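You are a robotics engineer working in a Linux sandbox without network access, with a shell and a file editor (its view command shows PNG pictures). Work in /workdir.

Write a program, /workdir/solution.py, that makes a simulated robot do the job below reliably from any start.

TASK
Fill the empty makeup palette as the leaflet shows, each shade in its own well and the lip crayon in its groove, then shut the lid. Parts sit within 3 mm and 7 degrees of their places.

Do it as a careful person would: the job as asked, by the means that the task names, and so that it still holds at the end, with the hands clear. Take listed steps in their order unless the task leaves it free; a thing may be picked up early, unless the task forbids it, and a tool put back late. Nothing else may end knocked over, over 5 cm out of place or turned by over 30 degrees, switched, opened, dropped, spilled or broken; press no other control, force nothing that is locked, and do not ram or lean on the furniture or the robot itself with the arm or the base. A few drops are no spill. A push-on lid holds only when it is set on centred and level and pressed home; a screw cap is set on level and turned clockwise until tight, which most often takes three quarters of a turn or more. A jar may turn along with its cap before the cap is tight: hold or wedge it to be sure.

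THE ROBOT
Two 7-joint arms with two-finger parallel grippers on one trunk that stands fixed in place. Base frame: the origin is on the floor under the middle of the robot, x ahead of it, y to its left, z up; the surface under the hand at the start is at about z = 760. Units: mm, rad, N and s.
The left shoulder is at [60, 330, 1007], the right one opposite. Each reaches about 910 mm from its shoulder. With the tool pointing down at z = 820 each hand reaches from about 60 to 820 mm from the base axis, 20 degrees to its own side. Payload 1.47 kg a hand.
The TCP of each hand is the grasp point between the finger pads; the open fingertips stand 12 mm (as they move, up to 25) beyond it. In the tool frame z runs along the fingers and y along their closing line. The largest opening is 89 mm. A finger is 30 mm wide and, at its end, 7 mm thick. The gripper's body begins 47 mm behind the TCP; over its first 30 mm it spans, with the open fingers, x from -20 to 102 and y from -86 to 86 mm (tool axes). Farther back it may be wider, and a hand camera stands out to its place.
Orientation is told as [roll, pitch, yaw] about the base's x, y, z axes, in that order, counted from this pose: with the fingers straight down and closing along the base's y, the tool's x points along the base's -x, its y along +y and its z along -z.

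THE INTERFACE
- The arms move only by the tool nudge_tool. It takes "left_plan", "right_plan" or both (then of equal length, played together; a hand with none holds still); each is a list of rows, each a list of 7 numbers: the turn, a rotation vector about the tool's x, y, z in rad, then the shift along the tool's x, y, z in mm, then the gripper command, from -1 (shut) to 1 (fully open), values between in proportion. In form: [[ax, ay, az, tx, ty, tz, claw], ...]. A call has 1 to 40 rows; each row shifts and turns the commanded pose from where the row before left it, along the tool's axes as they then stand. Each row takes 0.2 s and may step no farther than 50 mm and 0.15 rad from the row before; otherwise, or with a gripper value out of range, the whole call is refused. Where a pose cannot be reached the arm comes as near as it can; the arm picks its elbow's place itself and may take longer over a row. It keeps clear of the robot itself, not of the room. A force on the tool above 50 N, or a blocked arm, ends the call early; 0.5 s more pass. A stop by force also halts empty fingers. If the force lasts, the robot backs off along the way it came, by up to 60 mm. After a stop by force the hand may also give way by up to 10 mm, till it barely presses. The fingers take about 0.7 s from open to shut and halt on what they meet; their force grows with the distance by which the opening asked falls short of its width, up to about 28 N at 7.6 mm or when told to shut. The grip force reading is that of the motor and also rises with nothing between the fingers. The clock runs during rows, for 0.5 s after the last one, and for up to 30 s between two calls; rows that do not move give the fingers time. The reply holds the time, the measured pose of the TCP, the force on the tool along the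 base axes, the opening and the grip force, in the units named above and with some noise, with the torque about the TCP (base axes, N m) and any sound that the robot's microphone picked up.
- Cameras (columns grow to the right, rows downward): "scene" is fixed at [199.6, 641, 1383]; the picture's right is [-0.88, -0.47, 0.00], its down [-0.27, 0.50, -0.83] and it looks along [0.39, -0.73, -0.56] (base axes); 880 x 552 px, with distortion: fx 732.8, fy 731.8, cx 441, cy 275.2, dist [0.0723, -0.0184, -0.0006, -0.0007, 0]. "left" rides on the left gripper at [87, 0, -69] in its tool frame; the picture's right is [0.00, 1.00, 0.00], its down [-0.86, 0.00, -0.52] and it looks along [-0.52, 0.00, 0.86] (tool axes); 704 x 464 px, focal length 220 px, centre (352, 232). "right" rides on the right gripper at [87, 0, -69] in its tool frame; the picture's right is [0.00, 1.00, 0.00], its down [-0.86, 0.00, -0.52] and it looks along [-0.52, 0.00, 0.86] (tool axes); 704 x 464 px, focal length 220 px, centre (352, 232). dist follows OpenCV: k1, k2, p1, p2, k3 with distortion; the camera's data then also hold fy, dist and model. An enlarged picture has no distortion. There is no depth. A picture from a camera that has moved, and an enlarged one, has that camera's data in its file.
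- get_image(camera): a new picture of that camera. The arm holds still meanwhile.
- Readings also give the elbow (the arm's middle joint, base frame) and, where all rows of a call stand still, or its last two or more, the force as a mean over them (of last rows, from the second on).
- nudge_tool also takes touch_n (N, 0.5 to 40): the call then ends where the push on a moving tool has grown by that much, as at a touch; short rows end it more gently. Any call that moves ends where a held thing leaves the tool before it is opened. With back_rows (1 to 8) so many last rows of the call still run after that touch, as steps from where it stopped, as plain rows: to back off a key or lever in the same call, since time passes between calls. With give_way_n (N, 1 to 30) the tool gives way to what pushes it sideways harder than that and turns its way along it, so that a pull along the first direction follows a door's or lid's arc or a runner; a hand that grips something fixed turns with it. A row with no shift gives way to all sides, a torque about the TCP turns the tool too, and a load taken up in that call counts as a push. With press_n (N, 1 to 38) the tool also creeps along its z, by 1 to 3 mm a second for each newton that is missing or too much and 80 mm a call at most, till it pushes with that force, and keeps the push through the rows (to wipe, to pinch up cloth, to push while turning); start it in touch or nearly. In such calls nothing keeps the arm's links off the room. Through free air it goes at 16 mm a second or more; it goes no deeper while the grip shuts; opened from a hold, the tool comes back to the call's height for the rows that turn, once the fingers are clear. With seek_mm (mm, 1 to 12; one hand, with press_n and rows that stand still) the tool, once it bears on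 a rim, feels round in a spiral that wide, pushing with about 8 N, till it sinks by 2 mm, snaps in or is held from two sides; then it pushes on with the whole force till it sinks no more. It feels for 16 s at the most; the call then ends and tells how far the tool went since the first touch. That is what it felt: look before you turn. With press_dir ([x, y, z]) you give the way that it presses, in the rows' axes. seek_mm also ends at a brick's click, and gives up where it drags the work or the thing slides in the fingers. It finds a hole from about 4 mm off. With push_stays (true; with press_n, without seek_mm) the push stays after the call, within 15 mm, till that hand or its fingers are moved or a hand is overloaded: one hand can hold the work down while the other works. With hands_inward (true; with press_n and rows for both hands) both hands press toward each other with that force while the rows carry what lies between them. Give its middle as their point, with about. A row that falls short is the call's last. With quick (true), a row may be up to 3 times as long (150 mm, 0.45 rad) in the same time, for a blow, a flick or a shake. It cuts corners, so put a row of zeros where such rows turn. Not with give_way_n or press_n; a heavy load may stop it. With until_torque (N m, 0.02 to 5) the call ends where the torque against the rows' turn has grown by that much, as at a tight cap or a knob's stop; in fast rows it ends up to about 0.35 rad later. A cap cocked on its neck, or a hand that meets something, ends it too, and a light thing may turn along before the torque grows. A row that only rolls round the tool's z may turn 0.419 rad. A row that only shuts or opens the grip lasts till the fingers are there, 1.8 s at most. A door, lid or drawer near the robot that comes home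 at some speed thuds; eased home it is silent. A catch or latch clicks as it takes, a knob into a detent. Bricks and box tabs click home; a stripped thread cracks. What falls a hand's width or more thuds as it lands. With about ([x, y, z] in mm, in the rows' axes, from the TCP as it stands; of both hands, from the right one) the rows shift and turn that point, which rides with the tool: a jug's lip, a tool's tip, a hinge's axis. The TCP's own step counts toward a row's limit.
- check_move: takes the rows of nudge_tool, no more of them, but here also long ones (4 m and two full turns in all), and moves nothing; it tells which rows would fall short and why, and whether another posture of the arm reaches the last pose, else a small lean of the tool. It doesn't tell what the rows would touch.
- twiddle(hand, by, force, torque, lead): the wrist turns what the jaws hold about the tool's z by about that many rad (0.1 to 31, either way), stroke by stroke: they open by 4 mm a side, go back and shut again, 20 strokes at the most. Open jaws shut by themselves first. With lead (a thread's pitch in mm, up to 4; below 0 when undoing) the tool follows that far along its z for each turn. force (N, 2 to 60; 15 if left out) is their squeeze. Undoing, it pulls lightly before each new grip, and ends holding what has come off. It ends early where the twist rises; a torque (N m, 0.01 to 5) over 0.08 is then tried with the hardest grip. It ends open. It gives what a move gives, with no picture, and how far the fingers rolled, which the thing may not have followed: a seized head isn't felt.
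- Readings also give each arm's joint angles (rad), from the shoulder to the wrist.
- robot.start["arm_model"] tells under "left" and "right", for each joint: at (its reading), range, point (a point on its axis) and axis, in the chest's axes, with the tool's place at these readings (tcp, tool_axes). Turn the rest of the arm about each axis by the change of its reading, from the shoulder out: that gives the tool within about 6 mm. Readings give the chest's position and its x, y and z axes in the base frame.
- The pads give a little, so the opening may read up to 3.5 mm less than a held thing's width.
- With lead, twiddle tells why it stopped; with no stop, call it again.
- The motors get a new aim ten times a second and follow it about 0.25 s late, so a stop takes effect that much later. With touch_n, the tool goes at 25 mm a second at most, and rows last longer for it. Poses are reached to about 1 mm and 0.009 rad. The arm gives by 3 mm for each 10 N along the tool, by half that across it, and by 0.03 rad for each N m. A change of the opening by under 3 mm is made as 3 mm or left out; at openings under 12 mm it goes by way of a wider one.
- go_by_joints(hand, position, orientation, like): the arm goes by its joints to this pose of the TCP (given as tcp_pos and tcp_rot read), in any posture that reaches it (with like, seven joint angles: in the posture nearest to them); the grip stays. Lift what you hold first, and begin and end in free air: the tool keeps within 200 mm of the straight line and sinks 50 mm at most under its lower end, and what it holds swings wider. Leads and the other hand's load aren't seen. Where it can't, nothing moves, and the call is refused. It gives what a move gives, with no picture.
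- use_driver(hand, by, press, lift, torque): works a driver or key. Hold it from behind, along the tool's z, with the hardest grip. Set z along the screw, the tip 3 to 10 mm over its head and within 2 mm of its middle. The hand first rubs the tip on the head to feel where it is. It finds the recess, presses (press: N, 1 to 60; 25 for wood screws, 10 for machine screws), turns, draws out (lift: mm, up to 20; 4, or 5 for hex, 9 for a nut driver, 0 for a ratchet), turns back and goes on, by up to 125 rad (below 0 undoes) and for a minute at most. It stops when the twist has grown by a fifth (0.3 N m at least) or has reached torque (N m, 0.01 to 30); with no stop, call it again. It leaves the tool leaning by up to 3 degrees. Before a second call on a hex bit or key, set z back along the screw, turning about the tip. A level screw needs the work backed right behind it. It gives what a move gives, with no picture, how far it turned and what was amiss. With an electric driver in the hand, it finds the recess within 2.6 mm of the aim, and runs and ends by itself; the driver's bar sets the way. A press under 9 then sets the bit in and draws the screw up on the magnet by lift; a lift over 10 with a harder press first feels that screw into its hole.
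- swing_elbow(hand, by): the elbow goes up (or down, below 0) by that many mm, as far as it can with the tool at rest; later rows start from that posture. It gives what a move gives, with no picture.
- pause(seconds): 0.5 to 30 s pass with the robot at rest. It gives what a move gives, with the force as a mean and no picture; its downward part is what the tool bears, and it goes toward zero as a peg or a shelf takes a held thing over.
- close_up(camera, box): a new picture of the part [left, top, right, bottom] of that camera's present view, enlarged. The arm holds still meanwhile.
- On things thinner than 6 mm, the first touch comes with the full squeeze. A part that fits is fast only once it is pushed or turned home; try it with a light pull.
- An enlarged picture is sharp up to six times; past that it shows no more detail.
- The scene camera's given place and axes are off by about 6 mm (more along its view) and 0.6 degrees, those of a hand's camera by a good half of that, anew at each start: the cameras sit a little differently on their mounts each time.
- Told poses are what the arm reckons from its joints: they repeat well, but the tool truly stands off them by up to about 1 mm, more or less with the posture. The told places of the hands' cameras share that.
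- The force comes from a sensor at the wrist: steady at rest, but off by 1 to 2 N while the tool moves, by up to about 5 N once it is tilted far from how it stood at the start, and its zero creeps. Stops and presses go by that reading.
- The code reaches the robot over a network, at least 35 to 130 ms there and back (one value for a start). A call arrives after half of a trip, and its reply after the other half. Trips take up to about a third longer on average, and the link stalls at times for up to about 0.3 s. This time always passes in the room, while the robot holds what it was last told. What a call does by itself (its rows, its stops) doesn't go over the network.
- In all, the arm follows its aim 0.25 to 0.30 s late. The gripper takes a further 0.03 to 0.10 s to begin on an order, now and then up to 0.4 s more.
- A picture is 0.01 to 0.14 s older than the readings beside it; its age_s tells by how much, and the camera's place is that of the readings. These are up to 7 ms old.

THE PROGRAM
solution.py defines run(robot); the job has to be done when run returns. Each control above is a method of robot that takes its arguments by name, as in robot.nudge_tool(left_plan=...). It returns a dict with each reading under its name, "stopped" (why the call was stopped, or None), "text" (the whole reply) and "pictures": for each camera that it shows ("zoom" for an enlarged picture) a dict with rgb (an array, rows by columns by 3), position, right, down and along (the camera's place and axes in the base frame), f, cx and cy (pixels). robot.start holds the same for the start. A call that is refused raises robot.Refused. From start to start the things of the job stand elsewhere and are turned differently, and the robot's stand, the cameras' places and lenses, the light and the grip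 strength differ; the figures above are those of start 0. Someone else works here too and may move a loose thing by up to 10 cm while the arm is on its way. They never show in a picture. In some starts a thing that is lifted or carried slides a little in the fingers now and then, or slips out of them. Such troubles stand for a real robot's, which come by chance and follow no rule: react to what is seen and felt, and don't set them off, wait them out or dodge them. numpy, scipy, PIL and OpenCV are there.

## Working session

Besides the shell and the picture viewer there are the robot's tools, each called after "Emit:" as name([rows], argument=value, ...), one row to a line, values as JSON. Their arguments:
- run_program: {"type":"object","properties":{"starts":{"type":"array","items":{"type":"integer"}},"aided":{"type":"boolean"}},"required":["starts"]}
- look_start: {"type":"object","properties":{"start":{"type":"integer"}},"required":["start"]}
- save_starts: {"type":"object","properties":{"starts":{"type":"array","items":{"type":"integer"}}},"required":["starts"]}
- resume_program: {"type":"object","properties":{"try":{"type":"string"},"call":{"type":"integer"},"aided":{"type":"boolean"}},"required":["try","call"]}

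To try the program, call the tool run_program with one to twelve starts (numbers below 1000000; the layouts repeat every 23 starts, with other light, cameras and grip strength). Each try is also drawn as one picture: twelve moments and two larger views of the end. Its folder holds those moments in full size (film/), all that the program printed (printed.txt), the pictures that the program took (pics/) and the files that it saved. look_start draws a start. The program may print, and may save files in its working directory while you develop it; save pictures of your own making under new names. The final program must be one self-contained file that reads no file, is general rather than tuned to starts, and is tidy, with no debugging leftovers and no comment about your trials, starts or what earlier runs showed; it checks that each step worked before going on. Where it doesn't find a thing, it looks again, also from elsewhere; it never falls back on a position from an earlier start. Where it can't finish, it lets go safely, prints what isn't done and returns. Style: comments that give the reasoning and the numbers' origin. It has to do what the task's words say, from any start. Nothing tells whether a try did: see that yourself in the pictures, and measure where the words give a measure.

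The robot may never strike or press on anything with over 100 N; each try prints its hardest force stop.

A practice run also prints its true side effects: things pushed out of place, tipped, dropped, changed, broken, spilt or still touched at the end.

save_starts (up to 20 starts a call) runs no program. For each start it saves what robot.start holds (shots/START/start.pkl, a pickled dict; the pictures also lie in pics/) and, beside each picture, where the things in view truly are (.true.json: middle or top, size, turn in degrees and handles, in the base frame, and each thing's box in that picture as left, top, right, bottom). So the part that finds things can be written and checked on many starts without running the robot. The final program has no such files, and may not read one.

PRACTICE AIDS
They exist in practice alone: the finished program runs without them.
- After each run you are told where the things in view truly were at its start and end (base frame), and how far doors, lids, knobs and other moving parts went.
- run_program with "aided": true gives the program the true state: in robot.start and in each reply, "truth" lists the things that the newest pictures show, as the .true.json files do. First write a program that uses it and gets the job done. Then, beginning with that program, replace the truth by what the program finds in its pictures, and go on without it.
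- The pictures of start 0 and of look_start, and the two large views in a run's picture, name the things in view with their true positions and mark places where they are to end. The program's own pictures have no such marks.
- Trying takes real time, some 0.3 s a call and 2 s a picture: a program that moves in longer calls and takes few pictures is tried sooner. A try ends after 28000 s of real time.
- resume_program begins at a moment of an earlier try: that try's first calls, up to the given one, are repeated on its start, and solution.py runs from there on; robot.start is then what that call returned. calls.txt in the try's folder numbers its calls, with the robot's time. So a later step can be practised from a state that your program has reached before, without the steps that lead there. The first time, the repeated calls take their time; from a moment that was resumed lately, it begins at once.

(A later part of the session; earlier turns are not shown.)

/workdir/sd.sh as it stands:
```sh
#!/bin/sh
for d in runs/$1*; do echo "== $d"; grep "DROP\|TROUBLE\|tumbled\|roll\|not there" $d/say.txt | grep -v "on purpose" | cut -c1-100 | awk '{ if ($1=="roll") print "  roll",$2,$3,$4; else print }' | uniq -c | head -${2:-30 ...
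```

Emit:
run_program(starts=[73,81,87,72,79,70], aided=true)

```text
start 73: the program ran to its end; ended at 14806 s after 10274 calls; force stops 0; side effects: none; picture: runs/054_start73/film.png
truly, at the start (base frame, mm): refill case middle [714.0, -75.0, 773.0], turned 92.0 degrees; eyeshadow refill middle [535.0, -305.0, 773.0], turned 145.0 degrees; eyeshadow refill middle [544.0, 155.0, 773.0], turned -58.0 degrees; eyeshadow refill middle [509.0, -247.0, 771.0], turned 152.0 degrees; eyeshadow refill middle [708.0, 103.0, 773.0], turned -159.0 degrees; eyeshadow refill middle [693.0, -280.0, 773.0], turned 172.0 degrees; eyeshadow refill middle [587.0, 36.0, 773.0], turned -148.0 degrees; eyeshadow refill middle [645.0, 103.0, 773.0], turned -63.0 degrees; eyeshadow refill middle [613.0, -348.0, 771.0], turned 51.0 degrees; blush refill middle [694.0, 177.0, 773.0], turned -152.0 degrees; blush refill middle [567.0, -162.0, 773.0], turned -127.0 degrees; lip crayon middle [547.0, -70.0, 773.0], turned -90.0 degrees; refill case lid middle [605.0, -78.0, 833.0], turned to 120.0 degrees (shut 0.0, open 120.0)
truly, at the end (base frame, mm): refill case middle [716.0, -76.0, 773.0], turned 91.0 degrees; eyeshadow refill middle [683.0, -165.0, 781.0], turned -179.0 degrees; eyeshadow refill middle [737.0, -40.0, 787.0], turned 163.0 degrees; eyeshadow refill middle [682.0, -81.0, 781.0], turned 91.0 degrees; eyeshadow refill middle [681.0, -38.0, 781.0], turned -179.0 degrees; eyeshadow refill middle [729.0, -164.0, 781.0], turned -179.0 degrees; eyeshadow refill middle [728.0, -122.0, 781.0], turned -180.0 degrees; eyeshadow refill middle [728.0, -79.0, 781.0], turned -89.0 degrees; eyeshadow refill middle [675.0, -238.0, 773.0], turned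 -142.0 degrees; blush refill middle [680.0, 8.0, 781.0], turned -148.0 degrees; blush refill middle [725.0, 10.0, 781.0], turned -124.0 degrees; lip crayon middle [763.0, -99.0, 781.0], turned 91.0 degrees; bangle middle [699.0, 345.0, 765.0], turned -58.0 degrees
truly, parts that move: refill case lid turns from 0 (shut) to 120 (open) degrees: 120 at the start, 84.7 to 120 on the way, 120 at the end; mirror light knob turns from 0 (shut) to 120 (open) degrees: 0 at the start, 0 to 0 on the way, 0 at the end; mirror head turns from 0 (shut) to 180 (open) degrees: 0 at the start, 0 to 0 on the way, 0 at the end; palette lid turns from 0 (shut) to 135 (open) degrees: -0 at the start, -0 to -0 on the way, -0 at the end
Not done: wells [1, 7] aren't filled, and the lid is left open (the last trouble: the lid isn't seen to stand open).

start 81: the program ran to its end; ended at 987 s after 633 calls; force stops 0; side effects: none; picture: runs/054_start81/film.png
truly, at the start (base frame, mm): refill case middle [687.0, -70.0, 773.0], turned -90.0 degrees; eyeshadow refill middle [664.0, -257.0, 773.0], turned 127.0 degrees; eyeshadow refill middle [718.0, 145.0, 773.0], turned -127.0 degrees; eyeshadow refill middle [514.0, -163.0, 772.0], turned 35.0 degrees; eyeshadow refill middle [738.0, 221.0, 769.0], turned -55.0 degrees; eyeshadow refill middle [512.0, -222.0, 772.0], turned 16.0 degrees; eyeshadow refill middle [553.0, 36.0, 773.0], turned 55.0 degrees; eyeshadow refill middle [627.0, 149.0, 773.0], turned -118.0 degrees; eyeshadow refill middle [562.0, -295.0, 773.0], turned 147.0 degrees; blush refill middle [677.0, 203.0, 772.0], turned -5.0 degrees; blush refill middle [628.0, -360.0, 767.0], turned 5.0 degrees; lip crayon middle [578.0, -113.0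, 773.0], turned 107.0 degrees; project board middle [652.0, -70.0, 765.0], turned -90.0 degrees
truly, at the end (base frame, mm): refill case middle [688.0, -70.0, 773.0], turned -90.0 degrees; eyeshadow refill middle [723.0, 18.0, 781.0], turned 90.0 degrees; eyeshadow refill middle [723.0, -24.0, 781.0], turned 0.0 degrees; eyeshadow refill middle [723.0, -66.0, 781.0], turned 180.0 degrees; eyeshadow refill middle [722.0, -108.0, 781.0], turned 0.0 degrees; eyeshadow refill middle [678.0, 17.0, 781.0], turned 90.0 degrees; eyeshadow refill middle [677.0, -24.0, 781.0], turned 90.0 degrees; eyeshadow refill middle [677.0, -66.0, 781.0], turned 180.0 degrees; eyeshadow refill middle [677.0, -108.0, 781.0], turned 180.0 degrees; blush refill middle [723.0, -155.0, 781.0], turned -5.0 degrees; blush refill middle [677.0, -155.0, 781.0], turned 5.0 degrees; lip crayon middle [642.0, -46.0, 781.0], turned 90.0 degrees; bangle middle [725.0, 367.0, 765.0], turned -58.0 degrees
truly, parts that move: refill case lid turns from 0 (shut) to 120 (open) degrees: 120 at the start, -0 to 120 on the way, -0 at the end; mirror light knob turns from 0 (shut) to 120 (open) degrees: 0 at the start, 0 to 0 on the way, 0 at the end; mirror head turns from 0 (shut) to 180 (open) degrees: 0 at the start, 0 to 0 on the way, 0 at the end; palette lid turns from 0 (shut) to 135 (open) degrees: -0 at the start, -0 to -0 on the way, -0 at the end

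start 87: the program ran to its end; ended at 1027 s after 688 calls; force stops 0; side effects: none; picture: runs/054_start87/film.png
truly, at the start (base frame, mm): refill case middle [608.0, -108.0, 773.0], turned 89.0 degrees; eyeshadow refill middle [505.0, -254.0, 773.0], turned 18.0 degrees; eyeshadow refill middle [436.0, 0.0, 773.0], turned 167.0 degrees; eyeshadow refill middle [486.0, -361.0, 773.0], turned 180.0 degrees; eyeshadow refill middle [545.0, 83.0, 773.0], turned -173.0 degrees; eyeshadow refill middle [642.0, -269.0, 773.0], turned -90.0 degrees; eyeshadow refill middle [413.0, 60.0, 772.0], turned 133.0 degrees; eyeshadow refill middle [479.0, 136.0, 773.0], turned 131.0 degrees; eyeshadow refill middle [657.0, -402.0, 767.0], turned -41.0 degrees; blush refill middle [488.0, 64.0, 773.0], turned -132.0 degrees; blush refill middle [424.0, -110.0, 773.0], turned -178.0 degrees; lip crayon middle [422.0, -228.0, 773.0], turned -86.0 degrees; refill case lid middle [500.0, -106.0, 833.0], turned to 120.0 degrees (shut 0.0, open 120.0); project board middle [552.0, -101.0, 765.0], turned -90.0 degrees; bangle middle [629.0, 238.0, 765.0], turned -79.0 degrees
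truly, at the end (base frame, mm): refill case middle [609.0, -108.0, 773.0], turned 89.0 degrees; eyeshadow refill middle [573.0, -196.0, 781.0], turned -91.0 degrees; eyeshadow refill middle [573.0, -154.0, 781.0], turned -1.0 degrees; eyeshadow refill middle [574.0, -111.0, 781.0], turned 180.0 degrees; eyeshadow refill middle [574.0, -70.0, 781.0], turned 179.0 degrees; eyeshadow refill middle [619.0, -197.0, 781.0], turned -91.0 degrees; eyeshadow refill middle [620.0, -154.0, 781.0], turned 179.0 degrees; eyeshadow refill middle [620.0, -113.0, 781.0], turned 179.0 degrees; eyeshadow refill middle [621.0, -71.0, 781.0], turned -1.0 degrees; blush refill middle [576.0, -22.0, 781.0], turned -75.0 degrees; blush refill middle [622.0, -24.0, 781.0], turned -135.0 degrees; lip crayon middle [655.0, -134.0, 781.0], turned -91.0 degrees; bangle middle [629.0, 238.0, 765.0], turned -79.0 degrees; swatch card middle [715.0, -560.0, 760.0], turned -84.0 degrees
truly, parts that move: refill case lid turns from 0 (shut) to 120 (open) degrees: 120 at the start, -0 to 120 on the way, -0 at the end; mirror light knob turns from 0 (shut) to 120 (open) degrees: 0 at the start, 0 to 0 on the way, 0 at the end; mirror head turns from 0 (shut) to 180 (open) degrees: 0 at the start, 0 to 0 on the way, 0 at the end

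start 72: the program ran to its end; ended at 1898 s after 1111 calls; force stops 0; side effects: none; picture: runs/054_start72/film.png
truly, at the start (base frame, mm): refill case middle [637.0, 30.0, 773.0], turned -90.0 degrees; eyeshadow refill middle [457.0, -83.0, 771.0], turned 58.0 degrees; eyeshadow refill middle [461.0, 209.0, 772.0], turned -117.0 degrees; eyeshadow refill middle [587.0, -259.0, 770.0], turned 38.0 degrees; eyeshadow refill middle [641.0, 218.0, 773.0], turned -1.0 degrees; eyeshadow refill middle [484.0, -132.0, 773.0], turned -89.0 degrees; eyeshadow refill middle [502.0, 271.0, 773.0], turned -82.0 degrees; eyeshadow refill middle [680.0, 278.0, 773.0], turned -112.0 degrees; eyeshadow refill middle [521.0, -211.0, 773.0], turned -138.0 degrees; blush refill middle [531.0, 174.0, 773.0], turned 167.0 degrees; blush refill middle [715.0, -134.0, 773.0], turned 7.0 degrees; lip crayon middle [475.0, 94.0, 773.0], turned -93.0 degrees; project board middle [602.0, 30.0, 765.0], turned -90.0 degrees; refill case lid middle [746.0, 30.0, 833.0], turned to 120.0 degrees (shut 0.0, open 120.0)
truly, at the end (base frame, mm): refill case middle [638.0, 29.0, 773.0], turned -90.0 degrees; eyeshadow refill middle [672.0, 117.0, 781.0], turned 0.0 degrees; eyeshadow refill middle [672.0, 75.0, 781.0], turned 90.0 degrees; eyeshadow refill middle [672.0, 32.0, 781.0], turned 90.0 degrees; eyeshadow refill middle [672.0, -10.0, 781.0], turned 0.0 degrees; eyeshadow refill middle [627.0, 117.0, 781.0], turned -90.0 degrees; eyeshadow refill middle [626.0, 75.0, 781.0], turned 90.0 degrees; eyeshadow refill middle [626.0, 33.0, 781.0], turned -91.0 degrees; eyeshadow refill middle [627.0, -9.0, 781.0], turned -180.0 degrees; blush refill middle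 [672.0, -57.0, 781.0], turned 167.0 degrees; blush refill middle [627.0, -56.0, 781.0], turned -78.0 degrees; lip crayon middle [591.0, 54.0, 781.0], turned -90.0 degrees; bangle middle [640.0, 452.0, 765.0], turned -68.0 degrees; swatch card middle [765.0, -410.0, 760.0], turned -84.0 degrees
truly, parts that move: refill case lid turns from 0 (shut) to 120 (open) degrees: 120 at the start, -0 to 120 on the way, -0 at the end; mirror light knob turns from 0 (shut) to 120 (open) degrees: 0 at the start, 0 to 0 on the way, 0 at the end; mirror head turns from 0 (shut) to 180 (open) degrees: 0 at the start, 0 to 0 on the way, 0 at the end; palette lid turns from 0 (shut) to 135 (open) degrees: -0 at the start, -0 to -0 on the way, -0 at the end; black hair clip arm turns from 0 (shut) to 24 (open) degrees: -0 at the start, -0 to -0 on the way, -0 at the end

start 79: the program ran to its end; ended at 1515 s after 959 calls; force stops 0; side effects: none; picture: runs/054_start79/film.png
truly, at the start (base frame, mm): refill case middle [587.0, 30.0, 773.0], turned -90.0 degrees; eyeshadow refill middle [494.0, -21.0, 773.0], turned -92.0 degrees; eyeshadow refill middle [404.0, 59.0, 770.0], turned 89.0 degrees; eyeshadow refill middle [635.0, -163.0, 773.0], turned 124.0 degrees; eyeshadow refill middle [461.0, 228.0, 773.0], turned -169.0 degrees; eyeshadow refill middle [659.0, -239.0, 773.0], turned 74.0 degrees; eyeshadow refill middle [668.0, 201.0, 773.0], turned 13.0 degrees; eyeshadow refill middle [518.0, 284.0, 773.0], turned 27.0 degrees; eyeshadow refill middle [508.0, -229.0, 773.0], turned -61.0 degrees; blush refill middle [409.0, 222.0, 771.0], turned -76.0 degrees; blush refill middle [434.0, -138.0, 773.0], turned 124.0 degrees; lip crayon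 middle [457.0, 120.0, 773.0], turned 81.0 degrees; project board middle [552.0, 30.0, 765.0], turned -90.0 degrees; bangle middle [583.0, 404.0, 765.0], turned -125.0 degrees; refill case lid middle [696.0, 30.0, 833.0], turned to 120.0 degrees (shut 0.0, open 120.0)
truly, at the end (base frame, mm): refill case middle [587.0, 30.0, 773.0], turned -90.0 degrees; eyeshadow refill middle [622.0, 119.0, 781.0], turned -90.0 degrees; eyeshadow refill middle [622.0, 77.0, 781.0], turned 90.0 degrees; eyeshadow refill middle [622.0, 34.0, 781.0], turned -180.0 degrees; eyeshadow refill middle [622.0, -8.0, 781.0], turned 180.0 degrees; eyeshadow refill middle [577.0, 118.0, 781.0], turned 91.0 degrees; eyeshadow refill middle [577.0, 77.0, 781.0], turned 0.0 degrees; eyeshadow refill middle [576.0, 35.0, 781.0], turned 0.0 degrees; eyeshadow refill middle [576.0, -7.0, 781.0], turned -90.0 degrees; blush refill middle [621.0, -55.0, 781.0], turned -62.0 degrees; blush refill middle [575.0, -55.0, 781.0], turned 124.0 degrees; lip crayon middle [540.0, 56.0, 781.0], turned 90.0 degrees; bangle middle [583.0, 404.0, 765.0], turned -125.0 degrees; swatch card middle [715.0, -410.0, 760.0], turned -84.0 degrees; palette lid middle [745.0, -515.0, 771.0], turned to -0.0 degrees (shut 0.0, open 135.0); eyeshadow palette middle [745.0, -515.0, 764.0], turned -35.0 degrees
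truly, parts that move: refill case lid turns from 0 (shut) to 120 (open) degrees: 120 at the start, -0 to 120 on the way, -0 at the end; palette lid turns from 0 (shut) to 135 (open) degrees: -0 at the start, -0 to -0 on the way, -0 at the end; mirror light knob turns from 0 (shut) to 120 (open) degrees: 0 at the start, 0 to 0 on the way, 0 at the end; mirror head turns from 0 (shut) to 180 (open) degrees: 0 at the start, 0 to 0 on the way, 0 at the end

start 70: the program ran to its end; ended at 1269 s after 770 calls; force stops 0; side effects: none; picture: runs/054_start70/film.png
truly, at the start (base frame, mm): refill case middle [712.0, -55.0, 773.0], turned 89.0 degrees; eyeshadow refill middle [773.0, -347.0, 771.0], turned -54.0 degrees; eyeshadow refill middle [579.0, 70.0, 773.0], turned 146.0 degrees; eyeshadow refill middle [541.0, -282.0, 773.0], turned 40.0 degrees; eyeshadow refill middle [600.0, 220.0, 767.0], turned -74.0 degrees; eyeshadow refill middle [597.0, -344.0, 772.0], turned -149.0 degrees; eyeshadow refill middle [567.0, 154.0, 773.0], turned -117.0 degrees; eyeshadow refill middle [667.0, 142.0, 773.0], turned 88.0 degrees; eyeshadow refill middle [543.0, -218.0, 773.0], turned -49.0 degrees; blush refill middle [719.0, 168.0, 773.0], turned -11.0 degrees; blush refill middle [621.0, -273.0, 773.0], turned -76.0 degrees; lip crayon middle [525.0, -37.0, 773.0], turned -75.0 degrees; refill case lid middle [603.0, -53.0, 833.0], turned to 120.0 degrees (shut 0.0, open 120.0); project board middle [652.0, -70.0, 765.0], turned -90.0 degrees
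truly, at the end (base frame, mm): refill case middle [713.0, -55.0, 773.0], turned 89.0 degrees; eyeshadow refill middle [677.0, -142.0, 781.0], turned -91.0 degrees; eyeshadow refill middle [678.0, -101.0, 781.0], turned 179.0 degrees; eyeshadow refill middle [678.0, -58.0, 781.0], turned -1.0 degrees; eyeshadow refill middle [679.0, -16.0, 781.0], turned -91.0 degrees; eyeshadow refill middle [723.0, -143.0, 781.0], turned -91.0 degrees; eyeshadow refill middle [724.0, -101.0, 781.0], turned -90.0 degrees; eyeshadow refill middle [724.0, -58.0, 781.0], turned 89.0 degrees; eyeshadow refill middle [725.0, -17.0, 781.0], turned 179.0 degrees; blush refill middle [680.0, 31.0, 781.0], turned -12.0 degrees; blush refill middle [726.0, 30.0, 781.0], turned -76.0 degrees; lip crayon middle [759.0, -80.0, 781.0], turned 89.0 degrees; bangle middle [677.0, 310.0, 765.0], turned -89.0 degrees
truly, parts that move: refill case lid turns from 0 (shut) to 120 (open) degrees: 120 at the start, -0 to 120 on the way, -0 at the end; mirror light knob turns from 0 (shut) to 120 (open) degrees: 0 at the start, 0 to 0 on the way, 0 at the end; mirror head turns from 0 (shut) to 180 (open) degrees: 0 at the start, 0 to 0 on the way, 0 at the end
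```

```bash
cd /workdir; ./sd.sh 054 32 | cut -c1-110
```

```text
== runs/054_start70
      1 DROP square True [ 742.6 -285.7  832.3] 0.0 95.3
      1   tumbled 0.44 [642.85  21.91 751.02] 96.97
      1   tumbled 0.41 [ 641.51 -131.35  743.23] 98.58
      1   tumbled 0.42 [ 640.48 -136.56  749.81] 97.59
      1   tumbled 0.42 [ 640.75 -130.7   751.38] 80.25
      1   tumbled 0.43 [640.21 -86.56 758.66] 98.41
      1   tumbled 0.39 [723.48 -17.78 779.1 ] 138.23
      1   tumbled 0.51 [641.86 -43.32 753.06] 98.26
      1   tumbled 0.5 [642.24 -26.39 752.12] 98.16
      1   tumbled 0.45 [681.39 -16.21 769.87] 51.84
      1   tumbled 0.5 [643.42  16.91 748.59] 82.12
      1   tumbled 0.54 [641.73 -48.37 753.54] 97.99
      1   tumbled 0.51 [641.86 -34.53 753.82] 98.1
      1 DROP square True [ 675.5 -143.3  827.6] 0.0 346.9
      1 DROP square False [577.2 138.2 868.5] 0.0 391.4
      1 DROP square True [633.5 -23.2 907.6] 0.0 486.9
      1 DROP square True [602.4 201.4 825.1] 0.0 874.4
== runs/054_start72
      1   tumbled 0.78 [502.85 270.66 772.78] 175.41
      1 DROP square True [671.6   9.  840.5] 0.0 263.3
      1   tumbled 0.78 [675.9   -6.69 787.58] 178.4
      1   roll 2 13.7 left
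      1 DROP square False [525.  -52.1 822.6] 0.0 423.7
      1 DROP square False [673.1  -8.6 830.8] 0.0 476.7
      1 DROP square False [672.8  -8.6 829.1] 0.0 518.4
      1   roll 1 18.93 left
      1 DROP square False [483.  210.1 819.6] 0.0 654.4
      1   tumbled 0.75 [482.98 198.96 773.45] 9.15
      1   roll 1 17.16 left
      1   roll 0 20.62 left
      1   not there
      1   tumbled 0.53 [580.1   66.28 784.45] 93.84
      1   tumbled 0.54 [580.06  42.67 785.12] 87.08
      1   tumbled 0.75 [ 654.19 -150.95  773.69] 3.93
      1   roll 1 19.06 left
      1   roll 0 20.65 right
      1 TROUBLE the pan doesn't show face up
      1   tumbled 0.55 [580.18  56.23 784.86] 86.34
      1   tumbled 0.53 [580.2   43.11 784.07] 86.82
      1   tumbled 0.5 [579.65  72.6  790.7 ] 86.81
      1   tumbled 0.47 [605.15  51.11 783.78] 92.83
      1   tumbled 0.49 [605.94  69.91 761.58] 85.51
      1   tumbled 0.61 [505.95 -69.93 773.99] 176.04
      1   roll 1 19.42 right
      1   roll 0 20.65 right
== runs/054_start73
      1 DROP square True [671.3  15.6 880.2] 0.0 122.0
      1   tumbled 0.44 [640.9   -5.6  754.56] 97.24
      1   tumbled 0.44 [642.4   -4.93 748.45] 98.53
      1   tumbled 0.4 [640.34  -3.23 760.77] 97.89
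      1   tumbled 0.63 [721.23 -39.83 792.37] 85.89
      1   roll 2 29.36 right
      1 DROP square False [717.4  29.  880.2] 0.0 304.1
      1   tumbled 0.45 [642.31  -5.82 747.88] 98.02
      1   tumbled 0.44 [640.68  -4.98 758.49] 98.38
      1   tumbled 0.45 [641.76  -3.74 749.02] 97.37
      1   tumbled 0.43 [641.02  -5.19 755.88] 97.55
      1   tumbled 0.43 [ 642.79 -166.8   783.21] 93.77
      1   tumbled 0.44 [642.17  -4.33 750.48] 80.77
      1   tumbled 0.46 [711.   -22.66 788.31] 0.19
      1   tumbled 0.46 [641.74 -56.26 755.34] 95.57
      1   tumbled 0.42 [ 645.77 -152.55  745.85] 96.42
      1   tumbled 0.49 [642.63  -9.86 739.73] 96.85
      1   tumbled 0.45 [ 643.61 -104.48  747.61] 95.44
      1   tumbled 0.5 [642.67 -23.55 743.32] 97.44
      1   tumbled 0.32 [725.08 -22.77 773.31] 70.01
      1   tumbled 0.44 [682.86 -79.67 774.37] 43.65
      1   tumbled 0.43 [682.22 -37.31 780.96] 153.79
      1   tumbled 0.25 [ 786.78 -470.83  773.08] 82.94
      1   tumbled 0.37 [724.19 -79.44 779.52] 142.57
      1   tumbled 0.28 [451.76 262.06 806.91] 79.88
      1   tumbled 0.4 [820.37 203.01 774.62] 102.01
      1   tumbled 0.27 [454.55 253.31 791.07] 100.16
      1   tumbled 0.43 [ 683.73 -121.31  771.04] 35.83
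      1 TROUBLE there is no place to look from
      1   tumbled 0.41 [640.7   -0.17 757.9 ] 97.32
      1   tumbled 0.43 [641.47  -4.53 755.73] 82.7
      1   tumbled 0.45 [642.24  -8.81 749.73] 81.56
Not done: wells [1, 7] aren't filled, and the lid is left open (the last trouble: the lid isn't seen to stand 
== runs/054_start79
      1 TROUBLE seen close up, the pan is of another shade
      1 DROP square True [506.3  88.1 834.1] 0.0 152.6
      1 DROP square True [624.2 -11.2 842.6] 0.0 242.2
      1   not there
      1 DROP square False [576.5  35.1 827. ] 0.0 451.7
      1   tumbled 0.74 [550.11  90.43 791.39] 27.55
      1   roll 1 12.06 right
      1   roll 0 20.75 right
      1 DROP square True [456.1 -33.9 829.3] 0.0 694.5
      1   tumbled 0.78 [480.93 -13.16 774.15] 4.82
      1   roll 1 19.43 left
      1 DROP square True [467.1 -21.5 837.1] 0.0 913.7
      1   tumbled 0.7 [401.75   8.47 770.13] 11.12
      1   roll 1 17.58 left
      1   roll 0 20.71 right
      1 TROUBLE the left arm fell short
== runs/054_start81
      1 DROP square True [722.8  32.  832.3] 0.0 120.2
      1 DROP square False [559.1 100.8 818.8] 0.0 266.8
      1 DROP square True [566.8 108.3 828.6] 0.0 340.0
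      1 DROP square False [660.7  -9.3 830.8] 0.0 378.3
      1 DROP square True [659.1  12.7 832.3] 0.0 536.4
== runs/054_start87
      1 DROP square False [ 459.1 -307.   822. ] 0.0 96.2
      1 DROP square False [ 616.5 -197.7  826.7] 0.0 317.4
      1 DROP square True [617.6 -54.9 837.3] 0.0 480.1
      1 DROP square True [620.  -94.6 842.8] 0.0 546.6
      1 DROP square False [ 621.3 -113.8  828.1] 0.0 588.4
      1 TROUBLE the left arm fell short
```

```bash
cd /workdir && ls && wc -l src/*.py && cat build.sh final.sh st.sh sd.sh
```

```text
base_exp.py
build.sh
cal.pkl
colours.pkl
core.py
dev.py
e1.py
e2.py
e3.py
e4.py
e5.py
e6.py
e7.py
e8.py
ed.py
final.py
final.sh
geofit.py
lg.py
mk_resume.py
mk_rows.py
mont.py
names.py
picat.py
pics
runs
sd.sh
shots
show.py
solution.py
src
src_v51
st.sh
start0
t1.py
t_76.png
t_76.py
t_a.py
t_b.py
t_c.py
t_case.py
t_col.py
t_cr.py
t_cr2.py
t_d.py
t_dump.py
t_e.py
t_es.py
t_f.py
t_fp.py
t_fp.txt
t_g.py
t_h.py
t_i.py
t_j.py
t_k.py
t_l.py
t_leaf.py
t_leaf0.py
t_lid.py
t_line.py
t_m.py
t_n.py
t_o.py
t_p.py
t_pan.py
t_plan.py
t_q.py
t_r.py
t_route.py
t_s.py
t_search.py
t_tu.png
t_tu.py
t_u.py
t_v.py
t_w.py
t_x.py
truth.py
v
x_drop.py
x_gather.py
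   129 src/a_head.py
   258 src/b_fit.py
   365 src/c_find.py
    60 src/d_leaflet.py
   392 src/e_plan.py
   125 src/f_arm.py
   271 src/g_scene.py
   461 src/h_job.py
    85 src/z_dev.py
  2146 total
#!/bin/sh
cat src/[a-z]_*.py > core.py
cp core.py solution.py
#!/bin/sh
# the program without its logging
cat src/[a-y]_*.py | grep -v '^ *say(' > final.py
#!/bin/sh
# summary of the say logs of a run
for d in runs/$1*; do echo "== $d stirs $(grep -c stir $d/say.txt) seats $(grep -c '  seat' $d/say.txt) spots $(grep -c '  down' $d/say.txt) $(grep '  touch\|  press' $d/say.txt | awk '{printf "%s ", ($1=="press") ? "p"$5 : $2}')"; grep "TROUBLE\|no case\|hidden\|not there\|wrong\|short\|thud" $d/say.txt | cut -c1-90 | sort | uniq -c; done
#!/bin/sh
for d in runs/$1*; do echo "== $d"; grep "DROP\|TROUBLE\|tumbled\|roll\|not there" $d/say.txt | grep -v "on purpose" | cut -c1-100 | awk '{ if ($1=="roll") print "  roll",$2,$3,$4; else print }' | uniq -c | head -${2:-30}; cat $d/printed.txt; done
```

```bash
cd /workdir && cat src/a_head.py src/b_fit.py
```

```text
"""Fill the makeup palette as its leaflet shows, then shut the lid.

The hand cameras do all the seeing. Each thing is found by fitting its known outline to a picture;
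the palette doubles as the target that calibrates the cameras' mounts. A part is measured again in
the fingers, in the same picture as its well, so that the errors of arm and camera cancel where the
fit is tight. Every move is first checked against a box model of the hand and the room.

Units are mm, rad and N. A pose is a 4 x 4 matrix, in the base frame unless said otherwise.
"""
import collections
import functools
import itertools

import cv2
import numpy as np
from scipy.optimize import least_squares, linear_sum_assignment
from scipy.sparse.csgraph import dijkstra
from scipy.spatial.transform import Rotation

# ---------------------------------------------------------------------------------------------
# The things, as measured in enlarged pictures
# ---------------------------------------------------------------------------------------------

TABLE = 760.0               # given with the task
BOARD = TABLE + 6           # the palette and most parts lie on a 6 mm board
DECK = BOARD + 14           # the palette's dark top

# The palette's frame: origin in the middle of the deck, x toward the hinge, z up.
CASE_HALF = (64.0, 116.0)
WELL_DEPTH = 6.0
PLAY = 0.6                  # between a part and each wall of its well
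HINGE_X = 66.0
LID_LENGTH = 130.0          # from the hinge to the front edge
LID_THICKNESS = 12.0
RAIL = 3.0                  # width of the frame round the lid's glass
TAB_LENGTH = 12.0           # the tab stands out from the middle of the front edge
TAB_HALF = 18.0
LID_OPEN = np.radians(120)  # against its stop
LID_UPRIGHT = np.radians(85)    # here its weight is right over the hinge
LID_FALLS = np.radians(55)      # lower down, the hinge's friction doesn't hold it

# Half sizes of the parts. A part's frame has its origin in the middle and z up; the crayon lies along y.
HALF = {"square": (15.0, 15.0, 7.0), "round": (18.0, 18.0, 7.0), "crayon": (7.0, 47.5, 7.0)}
FILLET = 1.1                # radius of the parts' rounded edges
LINE = {"square": 12.6, "round": 15.8}      # from a pan's axis to the silver line on its top
LINE_Z = 7.25               # that line is a wire which stands a little proud
BAND = 4.1                  # half the width of the gold band round the crayon's middle

# Kind and middle of each well, in the order of the leaflet's steps: hinge row, front row, blushes, crayon.
COLUMNS = (88.0, 46.0, 4.0, -38.0)
WELLS = ([("square", 35.0, y) for y in COLUMNS] + [("square", -11.0, y) for y in COLUMNS]
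         + [("round", 35.0, -85.0), ("round", -11.0, -85.0), ("crayon", -46.0, 25.0)])
CRAYON_WELL = 10

# The leaflet leans back on its stand. Its frame is that of its drawing "from above", laid like the palette's.
LEAFLET_LEAN = np.radians(31.5)
DRAWING_SCALE = 0.393
DRAWING_Z = TABLE + 62
LEAFLET_BOX = ((-75, -62, -25), (240, 366, 0))


# ---------------------------------------------------------------------------------------------
# Poses
# ---------------------------------------------------------------------------------------------

EX, EY, EZ = np.eye(3)


def frame(position=(0, 0, 0), axes=np.eye(3)):
    pose = np.eye(4)
    pose[:3, :3], pose[:3, 3] = axes, position
    return pose


def turn(vector):
    """The rotation matrix of a rotation vector."""
    return cv2.Rodrigues(np.asarray(vector, float))[0]


def turn_vector(axes):
    return Rotation.from_matrix(axes).as_rotvec()


def level(x, y, z, yaw=0.0):
    return frame((x, y, z), turn(yaw * EZ))


def inverse(pose):
    return frame(-pose[:3, 3] @ pose[:3, :3], pose[:3, :3].T)


def apply(pose, points):
    return np.asarray(points, float) @ pose[:3, :3].T + pose[:3, 3]


def shifted(pose, by):
    return frame(pose[:3, 3] + by, pose[:3, :3])


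def unit(vectors):
    return vectors / np.maximum(np.linalg.norm(vectors, axis=-1, keepdims=True), 1e-9)


def wrap(angle, period=2 * np.pi):
    return (angle + period / 2) % period - period / 2


def yaw_of(pose):
    return np.arctan2(pose[1, 0], pose[0, 0])


def tilt_of(pose):
    return np.arccos(np.clip(pose[2, 2], -1, 1))


def gap(a, b):
    """The level distance between two poses."""
    return np.linalg.norm(a[:2, 3] - b[:2, 3])


def seat_of(case, well):
    """The pose of a part that sits in this well."""
    kind, x, y = WELLS[well]
    return case @ frame((x, y, HALF[kind][2] - WELL_DEPTH))


def lid_pose(case, angle):
    """The lid's frame: origin on the hinge, x from the tab toward the hinge, z out through the glass."""
    return case @ frame((HINGE_X, 0, 0), turn(angle * EY))


# ---------------------------------------------------------------------------------------------
# Pictures, and fitting outlines to them
# ---------------------------------------------------------------------------------------------

class View:
    """A hand camera's picture. `mount` is the camera's true pose in the frame of its told one."""

    def __init__(self, picture, mount):
        axes = np.column_stack([picture[name] for name in ("right", "down", "along")])
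        self.told = frame(picture["position"], Rotation.from_matrix(axes).as_matrix())
        self.pose = self.told @ mount
        self.f = picture["f"]
        self.centre = np.array([picture["cx"], picture["cy"]]) - 0.5
        self.rgb = np.asarray(picture["rgb"], np.float32)
        # In logarithms an edge is about as strong in the shade as in the sun; the 25 grey levels
        # keep the grain of dark places down.
        self.log = cv2.GaussianBlur(np.log(self.rgb + 25), (0, 0), 0.7)

    @property
    def eye(self):
        return self.pose[:3, 3]

    def project(self, points):
        local = (points - self.eye) @ self.pose[:3, :3]
        return local[..., :2] / np.maximum(local[..., 2:], 1.0) * self.f + self.centre

    def scale(self, points):
        """Pixels per mm at these points."""
        return self.f / np.maximum((points - self.eye) @ self.pose[:3, 2], 1.0)

    def on_plane(self, pixels, plane):
        """Where these pixels' rays meet the xy plane of a pose, in that pose's x and y."""
        camera = inverse(plane) @ self.pose
        rays = np.c_[(pixels - self.centre) / self.f, np.ones(len(pixels))] @ camera[:3, :3].T
        return camera[:2, 3] - rays[:, :2] * camera[2, 3] / rays[:, 2:]

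    def flattened(self, plane, half, step):
        """The picture as it lies on the xy plane of a pose: rows go with x, columns with y."""
        x, y = (np.arange(-h, h + step / 2, step) for h in half)
        points = apply(plane, np.stack([*np.meshgrid(x, y, indexing="ij"), np.zeros((len(x), len(y)))], -1))
        blur = 0.4 * step * self.scale(plane[:3, 3])
        image = cv2.GaussianBlur(self.log, (0, 0), min(blur, 4.0)) if blur > 0.7 else self.log
        return sample(image, self.project(points)), points


def sample(image, pixels):
    """The image at a 2-D array of pixel places; NaN outside it."""
    return cv2.remap(image, pixels.astype(np.float32), None, cv2.INTER_LINEAR,
                     borderMode=cv2.BORDER_CONSTANT, borderValue=(np.nan,) * 3)


# What an outline's point looks like: a step of any colour, one from dark to light, the end of something
# red, or a thin line.
LOOKS = STEP, RISE, RED_END, THIN_LINE = range(4)
FAINTEST = np.array([0.05, 0.07, 0.09, 0.035])  # of each, in log colour: about three times the grain


def redness(log):
    """High for pure reds, and about zero or less for wood, gold, orange and purple."""
    red, green, blue = np.moveaxis(log, -1, 0)
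    return red - np.maximum(green, blue) - np.maximum(green - blue, 0)


def strength(look, before, at, after):
    """How much three colours in a row have this look."""
    step = np.linalg.norm(after - before, axis=-1)
    if look == STEP:
        return step
    if look == RISE:
        return (after - before).mean(-1)
    if look == RED_END:
        return redness(before) - redness(after)
    return np.linalg.norm(at - (before + after) / 2, axis=-1) - step / 2


def ring(kind, half, count, share=0.8):
    """Points round a circle or a rectangle (sparing its corners) at z = 0, with their outward normals."""
    if kind == "round":
        angles = np.arange(count) * 2 * np.pi / count
        out = np.c_[np.cos(angles), np.sin(angles), np.zeros(count)]
        return out * half[0], out
    points, out = [], []
    for axis, side in itertools.product((0, 1), (-1, 1)):
        normal, along = np.eye(3)[axis] * side, np.eye(3)[1 - axis]
        for t in np.linspace(-share, share, max(4, round(count / 2 * half[1 - axis] / (half[0] + half[1])))):
            points.append(normal * half[axis] + along * t * half[1 - axis])
            out.append(normal)
    return np.array(points), np.array(out)


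def silhouette(points, tangents, face_a, face_b, eye, look=STEP):
    """Of points on a rounded edge between two faces, those that bound the body as seen from `eye`."""
    sight = eye - points
    across = unit(np.cross(tangents, sight))
    across *= np.sign((across * (face_a + face_b)).sum(1))[:, None]
    seen = ((sight * face_a).sum(1) > 0) != ((sight * face_b).sum(1) > 0)
    return (points + FILLET * across)[seen], tangents[seen], across[seen], look


# An outline is a function of the eye's place in the thing's frame. It gives groups of
# (points, tangents, directions across the edge, look).

def pan_outline(kind):
    half = np.array(HALF[kind]) - FILLET
    line, line_out = ring(kind, (LINE[kind],) * 2, 64, 0.85)
    rim, out = ring(kind, half, 48)
    along, up = np.cross(EZ, out), np.tile(EZ, (len(rim), 1))
    corners = np.array([(x, y, z) for x in (-1, 1) for y in (-1, 1) for z in np.linspace(-0.7, 0.7, 5)])

    def outline(eye):
        # Seen from low down, the far side of the line runs into the pan's edge.
        apart = (unit(eye - line) * line_out).sum(1) > -0.72
        groups = [(line[apart] + LINE_Z * EZ, np.cross(EZ, line_out[apart]), line_out[apart], THIN_LINE),
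                  silhouette(rim + half[2] * EZ, along, out, up, eye),
                  silhouette(rim - half[2] * EZ, along, out, -up, eye)]
        if kind == "square":
            groups.append(silhouette(corners * half, up[:len(corners)], corners * EX, corners * EY, eye))
        return groups
    return outline


def crayon_outline(eye):
    radius, half_length, _ = HALF["crayon"]
    toward = unit(eye * (1, 0, 1))
    sideways = np.cross(EY, toward)
    grazing = radius / np.linalg.norm(eye * (1, 0, 1))
    spine = np.outer(np.outer((-1, 1), np.linspace(BAND + 2, half_length - 4, 14)), EY)
    angles = np.arange(40) * np.pi / 20
    angles = angles[np.abs(np.sin(angles)) < 0.8]
    around = np.outer(np.cos(angles), toward) + np.outer(np.sin(angles), sideways)
    near = around[around @ toward > 0]
    groups = []
    for side in (-1, 1):
        # The lacquer mirrors the table where it is seen at a grazing angle: on the last 0.25 mm of
        # each flank, and on an end's face, whose far edge then is a step of any colour.
        out = np.tile(grazing * toward + side * np.sqrt(1 - grazing ** 2) * sideways, (len(spine), 1))
        groups.append((spine + (radius - 0.25) * out, np.tile(EY, (len(spine), 1)), out, RED_END))
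        endways = np.tile(side * EY, (len(around), 1))
        facing = unit(eye - side * half_length * EY) @ endways[0]
        if not 0 < facing < 0.2:
            rim = around * (radius - FILLET) + (half_length - FILLET) * endways
            groups.append(silhouette(rim, np.cross(EY, around), around, endways, eye, STEP if facing > 0 else RED_END))
        groups.append((near * radius + side * BAND * EY, np.cross(EY, near), -endways[:len(near)], RED_END))
    return groups


def case_outline(filled=()):
    """The deck's free edges, the rims of the empty wells' light floors, and the seated pans."""
    rings = [ring(kind, np.add(HALF[kind], 0 if well in filled else PLAY), 96 if kind == "crayon" else 40, 0.75)
             for well, (kind, _, _) in enumerate(WELLS)]
    points = np.vstack([rim + (x, y, 0) for (rim, _), (_, x, y) in zip(rings, WELLS)])
    inward = -np.vstack([out for _, out in rings])
    wells = np.concatenate([np.full(len(rim), well) for well, (rim, _) in enumerate(rings)])
    empty = ~np.isin(wells, list(filled))
    pan = ~empty & (wells != CRAYON_WELL) & (np.arange(len(wells)) % 2 == 0)    # they have play, so count for less
    along = np.cross(EZ, inward)
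    tops = points + FILLET * inward + (2 * HALF["square"][2] - WELL_DEPTH - FILLET) * EZ
    edge, out = ring("square", np.subtract(CASE_HALF, 0.3), 120, 0.95)   # inside the thin copper shell
    edge, out = edge[out[:, 0] < 0.5], out[out[:, 0] < 0.5]

    def outline(eye):
        # Where a well's dark wall faces the eye, the light floor begins at the wall's foot.
        # Seen at a grazing angle the wall shines, and is left out.
        facing = (unit(eye - points) * inward).sum(1)
        rim = points - np.outer(facing > 0, (WELL_DEPTH - 0.5) * EZ)
        plain = empty & ((facing < 0) | (facing > 0.2))
        foot = pan & (facing < -0.1)
        return [(edge, np.cross(EZ, out), out, RISE),
                (rim[plain], along[plain], inward[plain], RISE),
                (points[foot], along[foot], inward[foot], STEP),
                silhouette(tops[pan], along[pan], -inward[pan], np.tile(EZ, (pan.sum(), 1)), eye)]
    return outline


OUTLINES = {"square": pan_outline("square"), "round": pan_outline("round"), "crayon": crayon_outline}


class Matches:
    """Where the points of an outline show in a picture, searched up to `reach` mm across the edge."""

    def __init__(self, view, outline, pose, reach, hiding=()):
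        groups = outline(apply(inverse(pose), view.eye))
        seen = in_sight(apply(pose, np.vstack([group[0] for group in groups])), view.eye, hiding)
        self.points, self.tangents, across = (np.vstack([group[i] for group in groups])[seen] for i in range(3))
        self.look = np.concatenate([np.full(len(group[0]), group[3]) for group in groups])[seen]
        self.view = view
        world = apply(pose, self.points)
        pixels, self.scale = view.project(world), view.scale(world)
        along = unit(view.project(apply(pose, self.points + self.tangents)) - pixels)
        self.normals = along[:, ::-1] * (1, -1)
        outward = view.project(apply(pose, self.points + across)) - pixels
        self.normals *= np.where((outward * self.normals).sum(1) < 0, -1, 1)[:, None]

        shares = np.linspace(-1, 1, 41)
        offsets = np.outer(np.maximum(reach * self.scale, 2.0), shares)
        # Neighbours are compared just outside the 0.8 mm line, or across an edge's blur.
        span = np.where(self.look == THIN_LINE, np.maximum(0.8 * self.scale, 2.0), 1.3)[:, None]

        def colours(at):
            places = pixels[:, None] + at[..., None] * self.normals[:, None]
            return np.mean([sample(view.log, places + t * along[:, None]) for t in (-1.5, 0, 1.5)], axis=0)

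        profile = colours(offsets - span), colours(offsets), colours(offsets + span)
        response = np.choose(self.look[:, None], [strength(look, *profile) for look in LOOKS])
        self.in_view = ~np.isnan(response).any(1)
        response = np.nan_to_num(response)
        peak = np.zeros_like(response, bool)
        peak[:, 1:-1] = (response[:, 1:-1] >= response[:, :-2]) & (response[:, 1:-1] > response[:, 2:])
        peak &= response > FAINTEST[self.look][:, None]
        # A near peak wins over a far one unless that is much stronger.
        best = (peak * np.sqrt(np.abs(response)) * (1 - 0.5 * shares ** 2)).argmax(1)
        self.found = peak.any(1) & self.in_view
        self.pixels = pixels + offsets[np.arange(len(best)), best][:, None] * self.normals

    def errors(self, pose):
        """How far each point lies from its match, in mm."""
        off = self.view.project(apply(pose, self.points)) - self.pixels
        return (off * self.normals).sum(1) / self.scale

    def hits(self, pose, within=0.4):
        """Which points lie on their matches."""
        return self.found & (np.abs(self.errors(pose)) < np.maximum(within, 0.9 / self.scale))

    def share(self, pose, look):
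        """The share of the points of this look that lie on their matches; a few hits don't count."""
        return self.hits(pose)[self.look == look].sum() / max((self.look == look).sum(), 16)


def moved(pose, change):
    """The pose after a shift and a turn, both in its own axes."""
    return pose @ frame(change[:3], turn(change[3:]))


def solve(errors, pose, prior, spread, noise):
    """Robust Gauss-Newton on a pose. `spread` is how far each of its six numbers may be from `prior`."""
    probes = np.diag([1e-2] * 3 + [1e-4] * 3)
    for _ in range(4):
        error = errors(pose)
        slope = np.column_stack([(errors(moved(pose, probe)) - error) / probe.sum() for probe in probes])
        # Neighbouring points share their errors, so each counts as no better than 0.5 mm.
        weight = 1 / (1 + (error / noise) ** 2) / max(noise, 0.5) ** 2
        off = inverse(prior) @ pose
        off = np.r_[off[:3, 3], cv2.Rodrigues(off[:3, :3].copy())[0].ravel()]
        firmness = 1 / np.square(spread)
        pose = moved(pose, -np.linalg.solve(slope.T * weight @ slope + np.diag(firmness),
                                            slope.T @ (weight * error) + firmness * off))
    return pose


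def fit(view, outline, pose, spread, reaches, prior=None, hiding=()):
    """Fit an outline to a picture with ever narrower searches. Gives the pose and the last matches."""
    prior = pose if prior is None else prior
    for reach in reaches:
        matches = Matches(view, outline, pose, reach, hiding)
        pose = solve(lambda p: matches.errors(p)[matches.found], pose, prior, spread, reach / 4)
    return pose, matches
```

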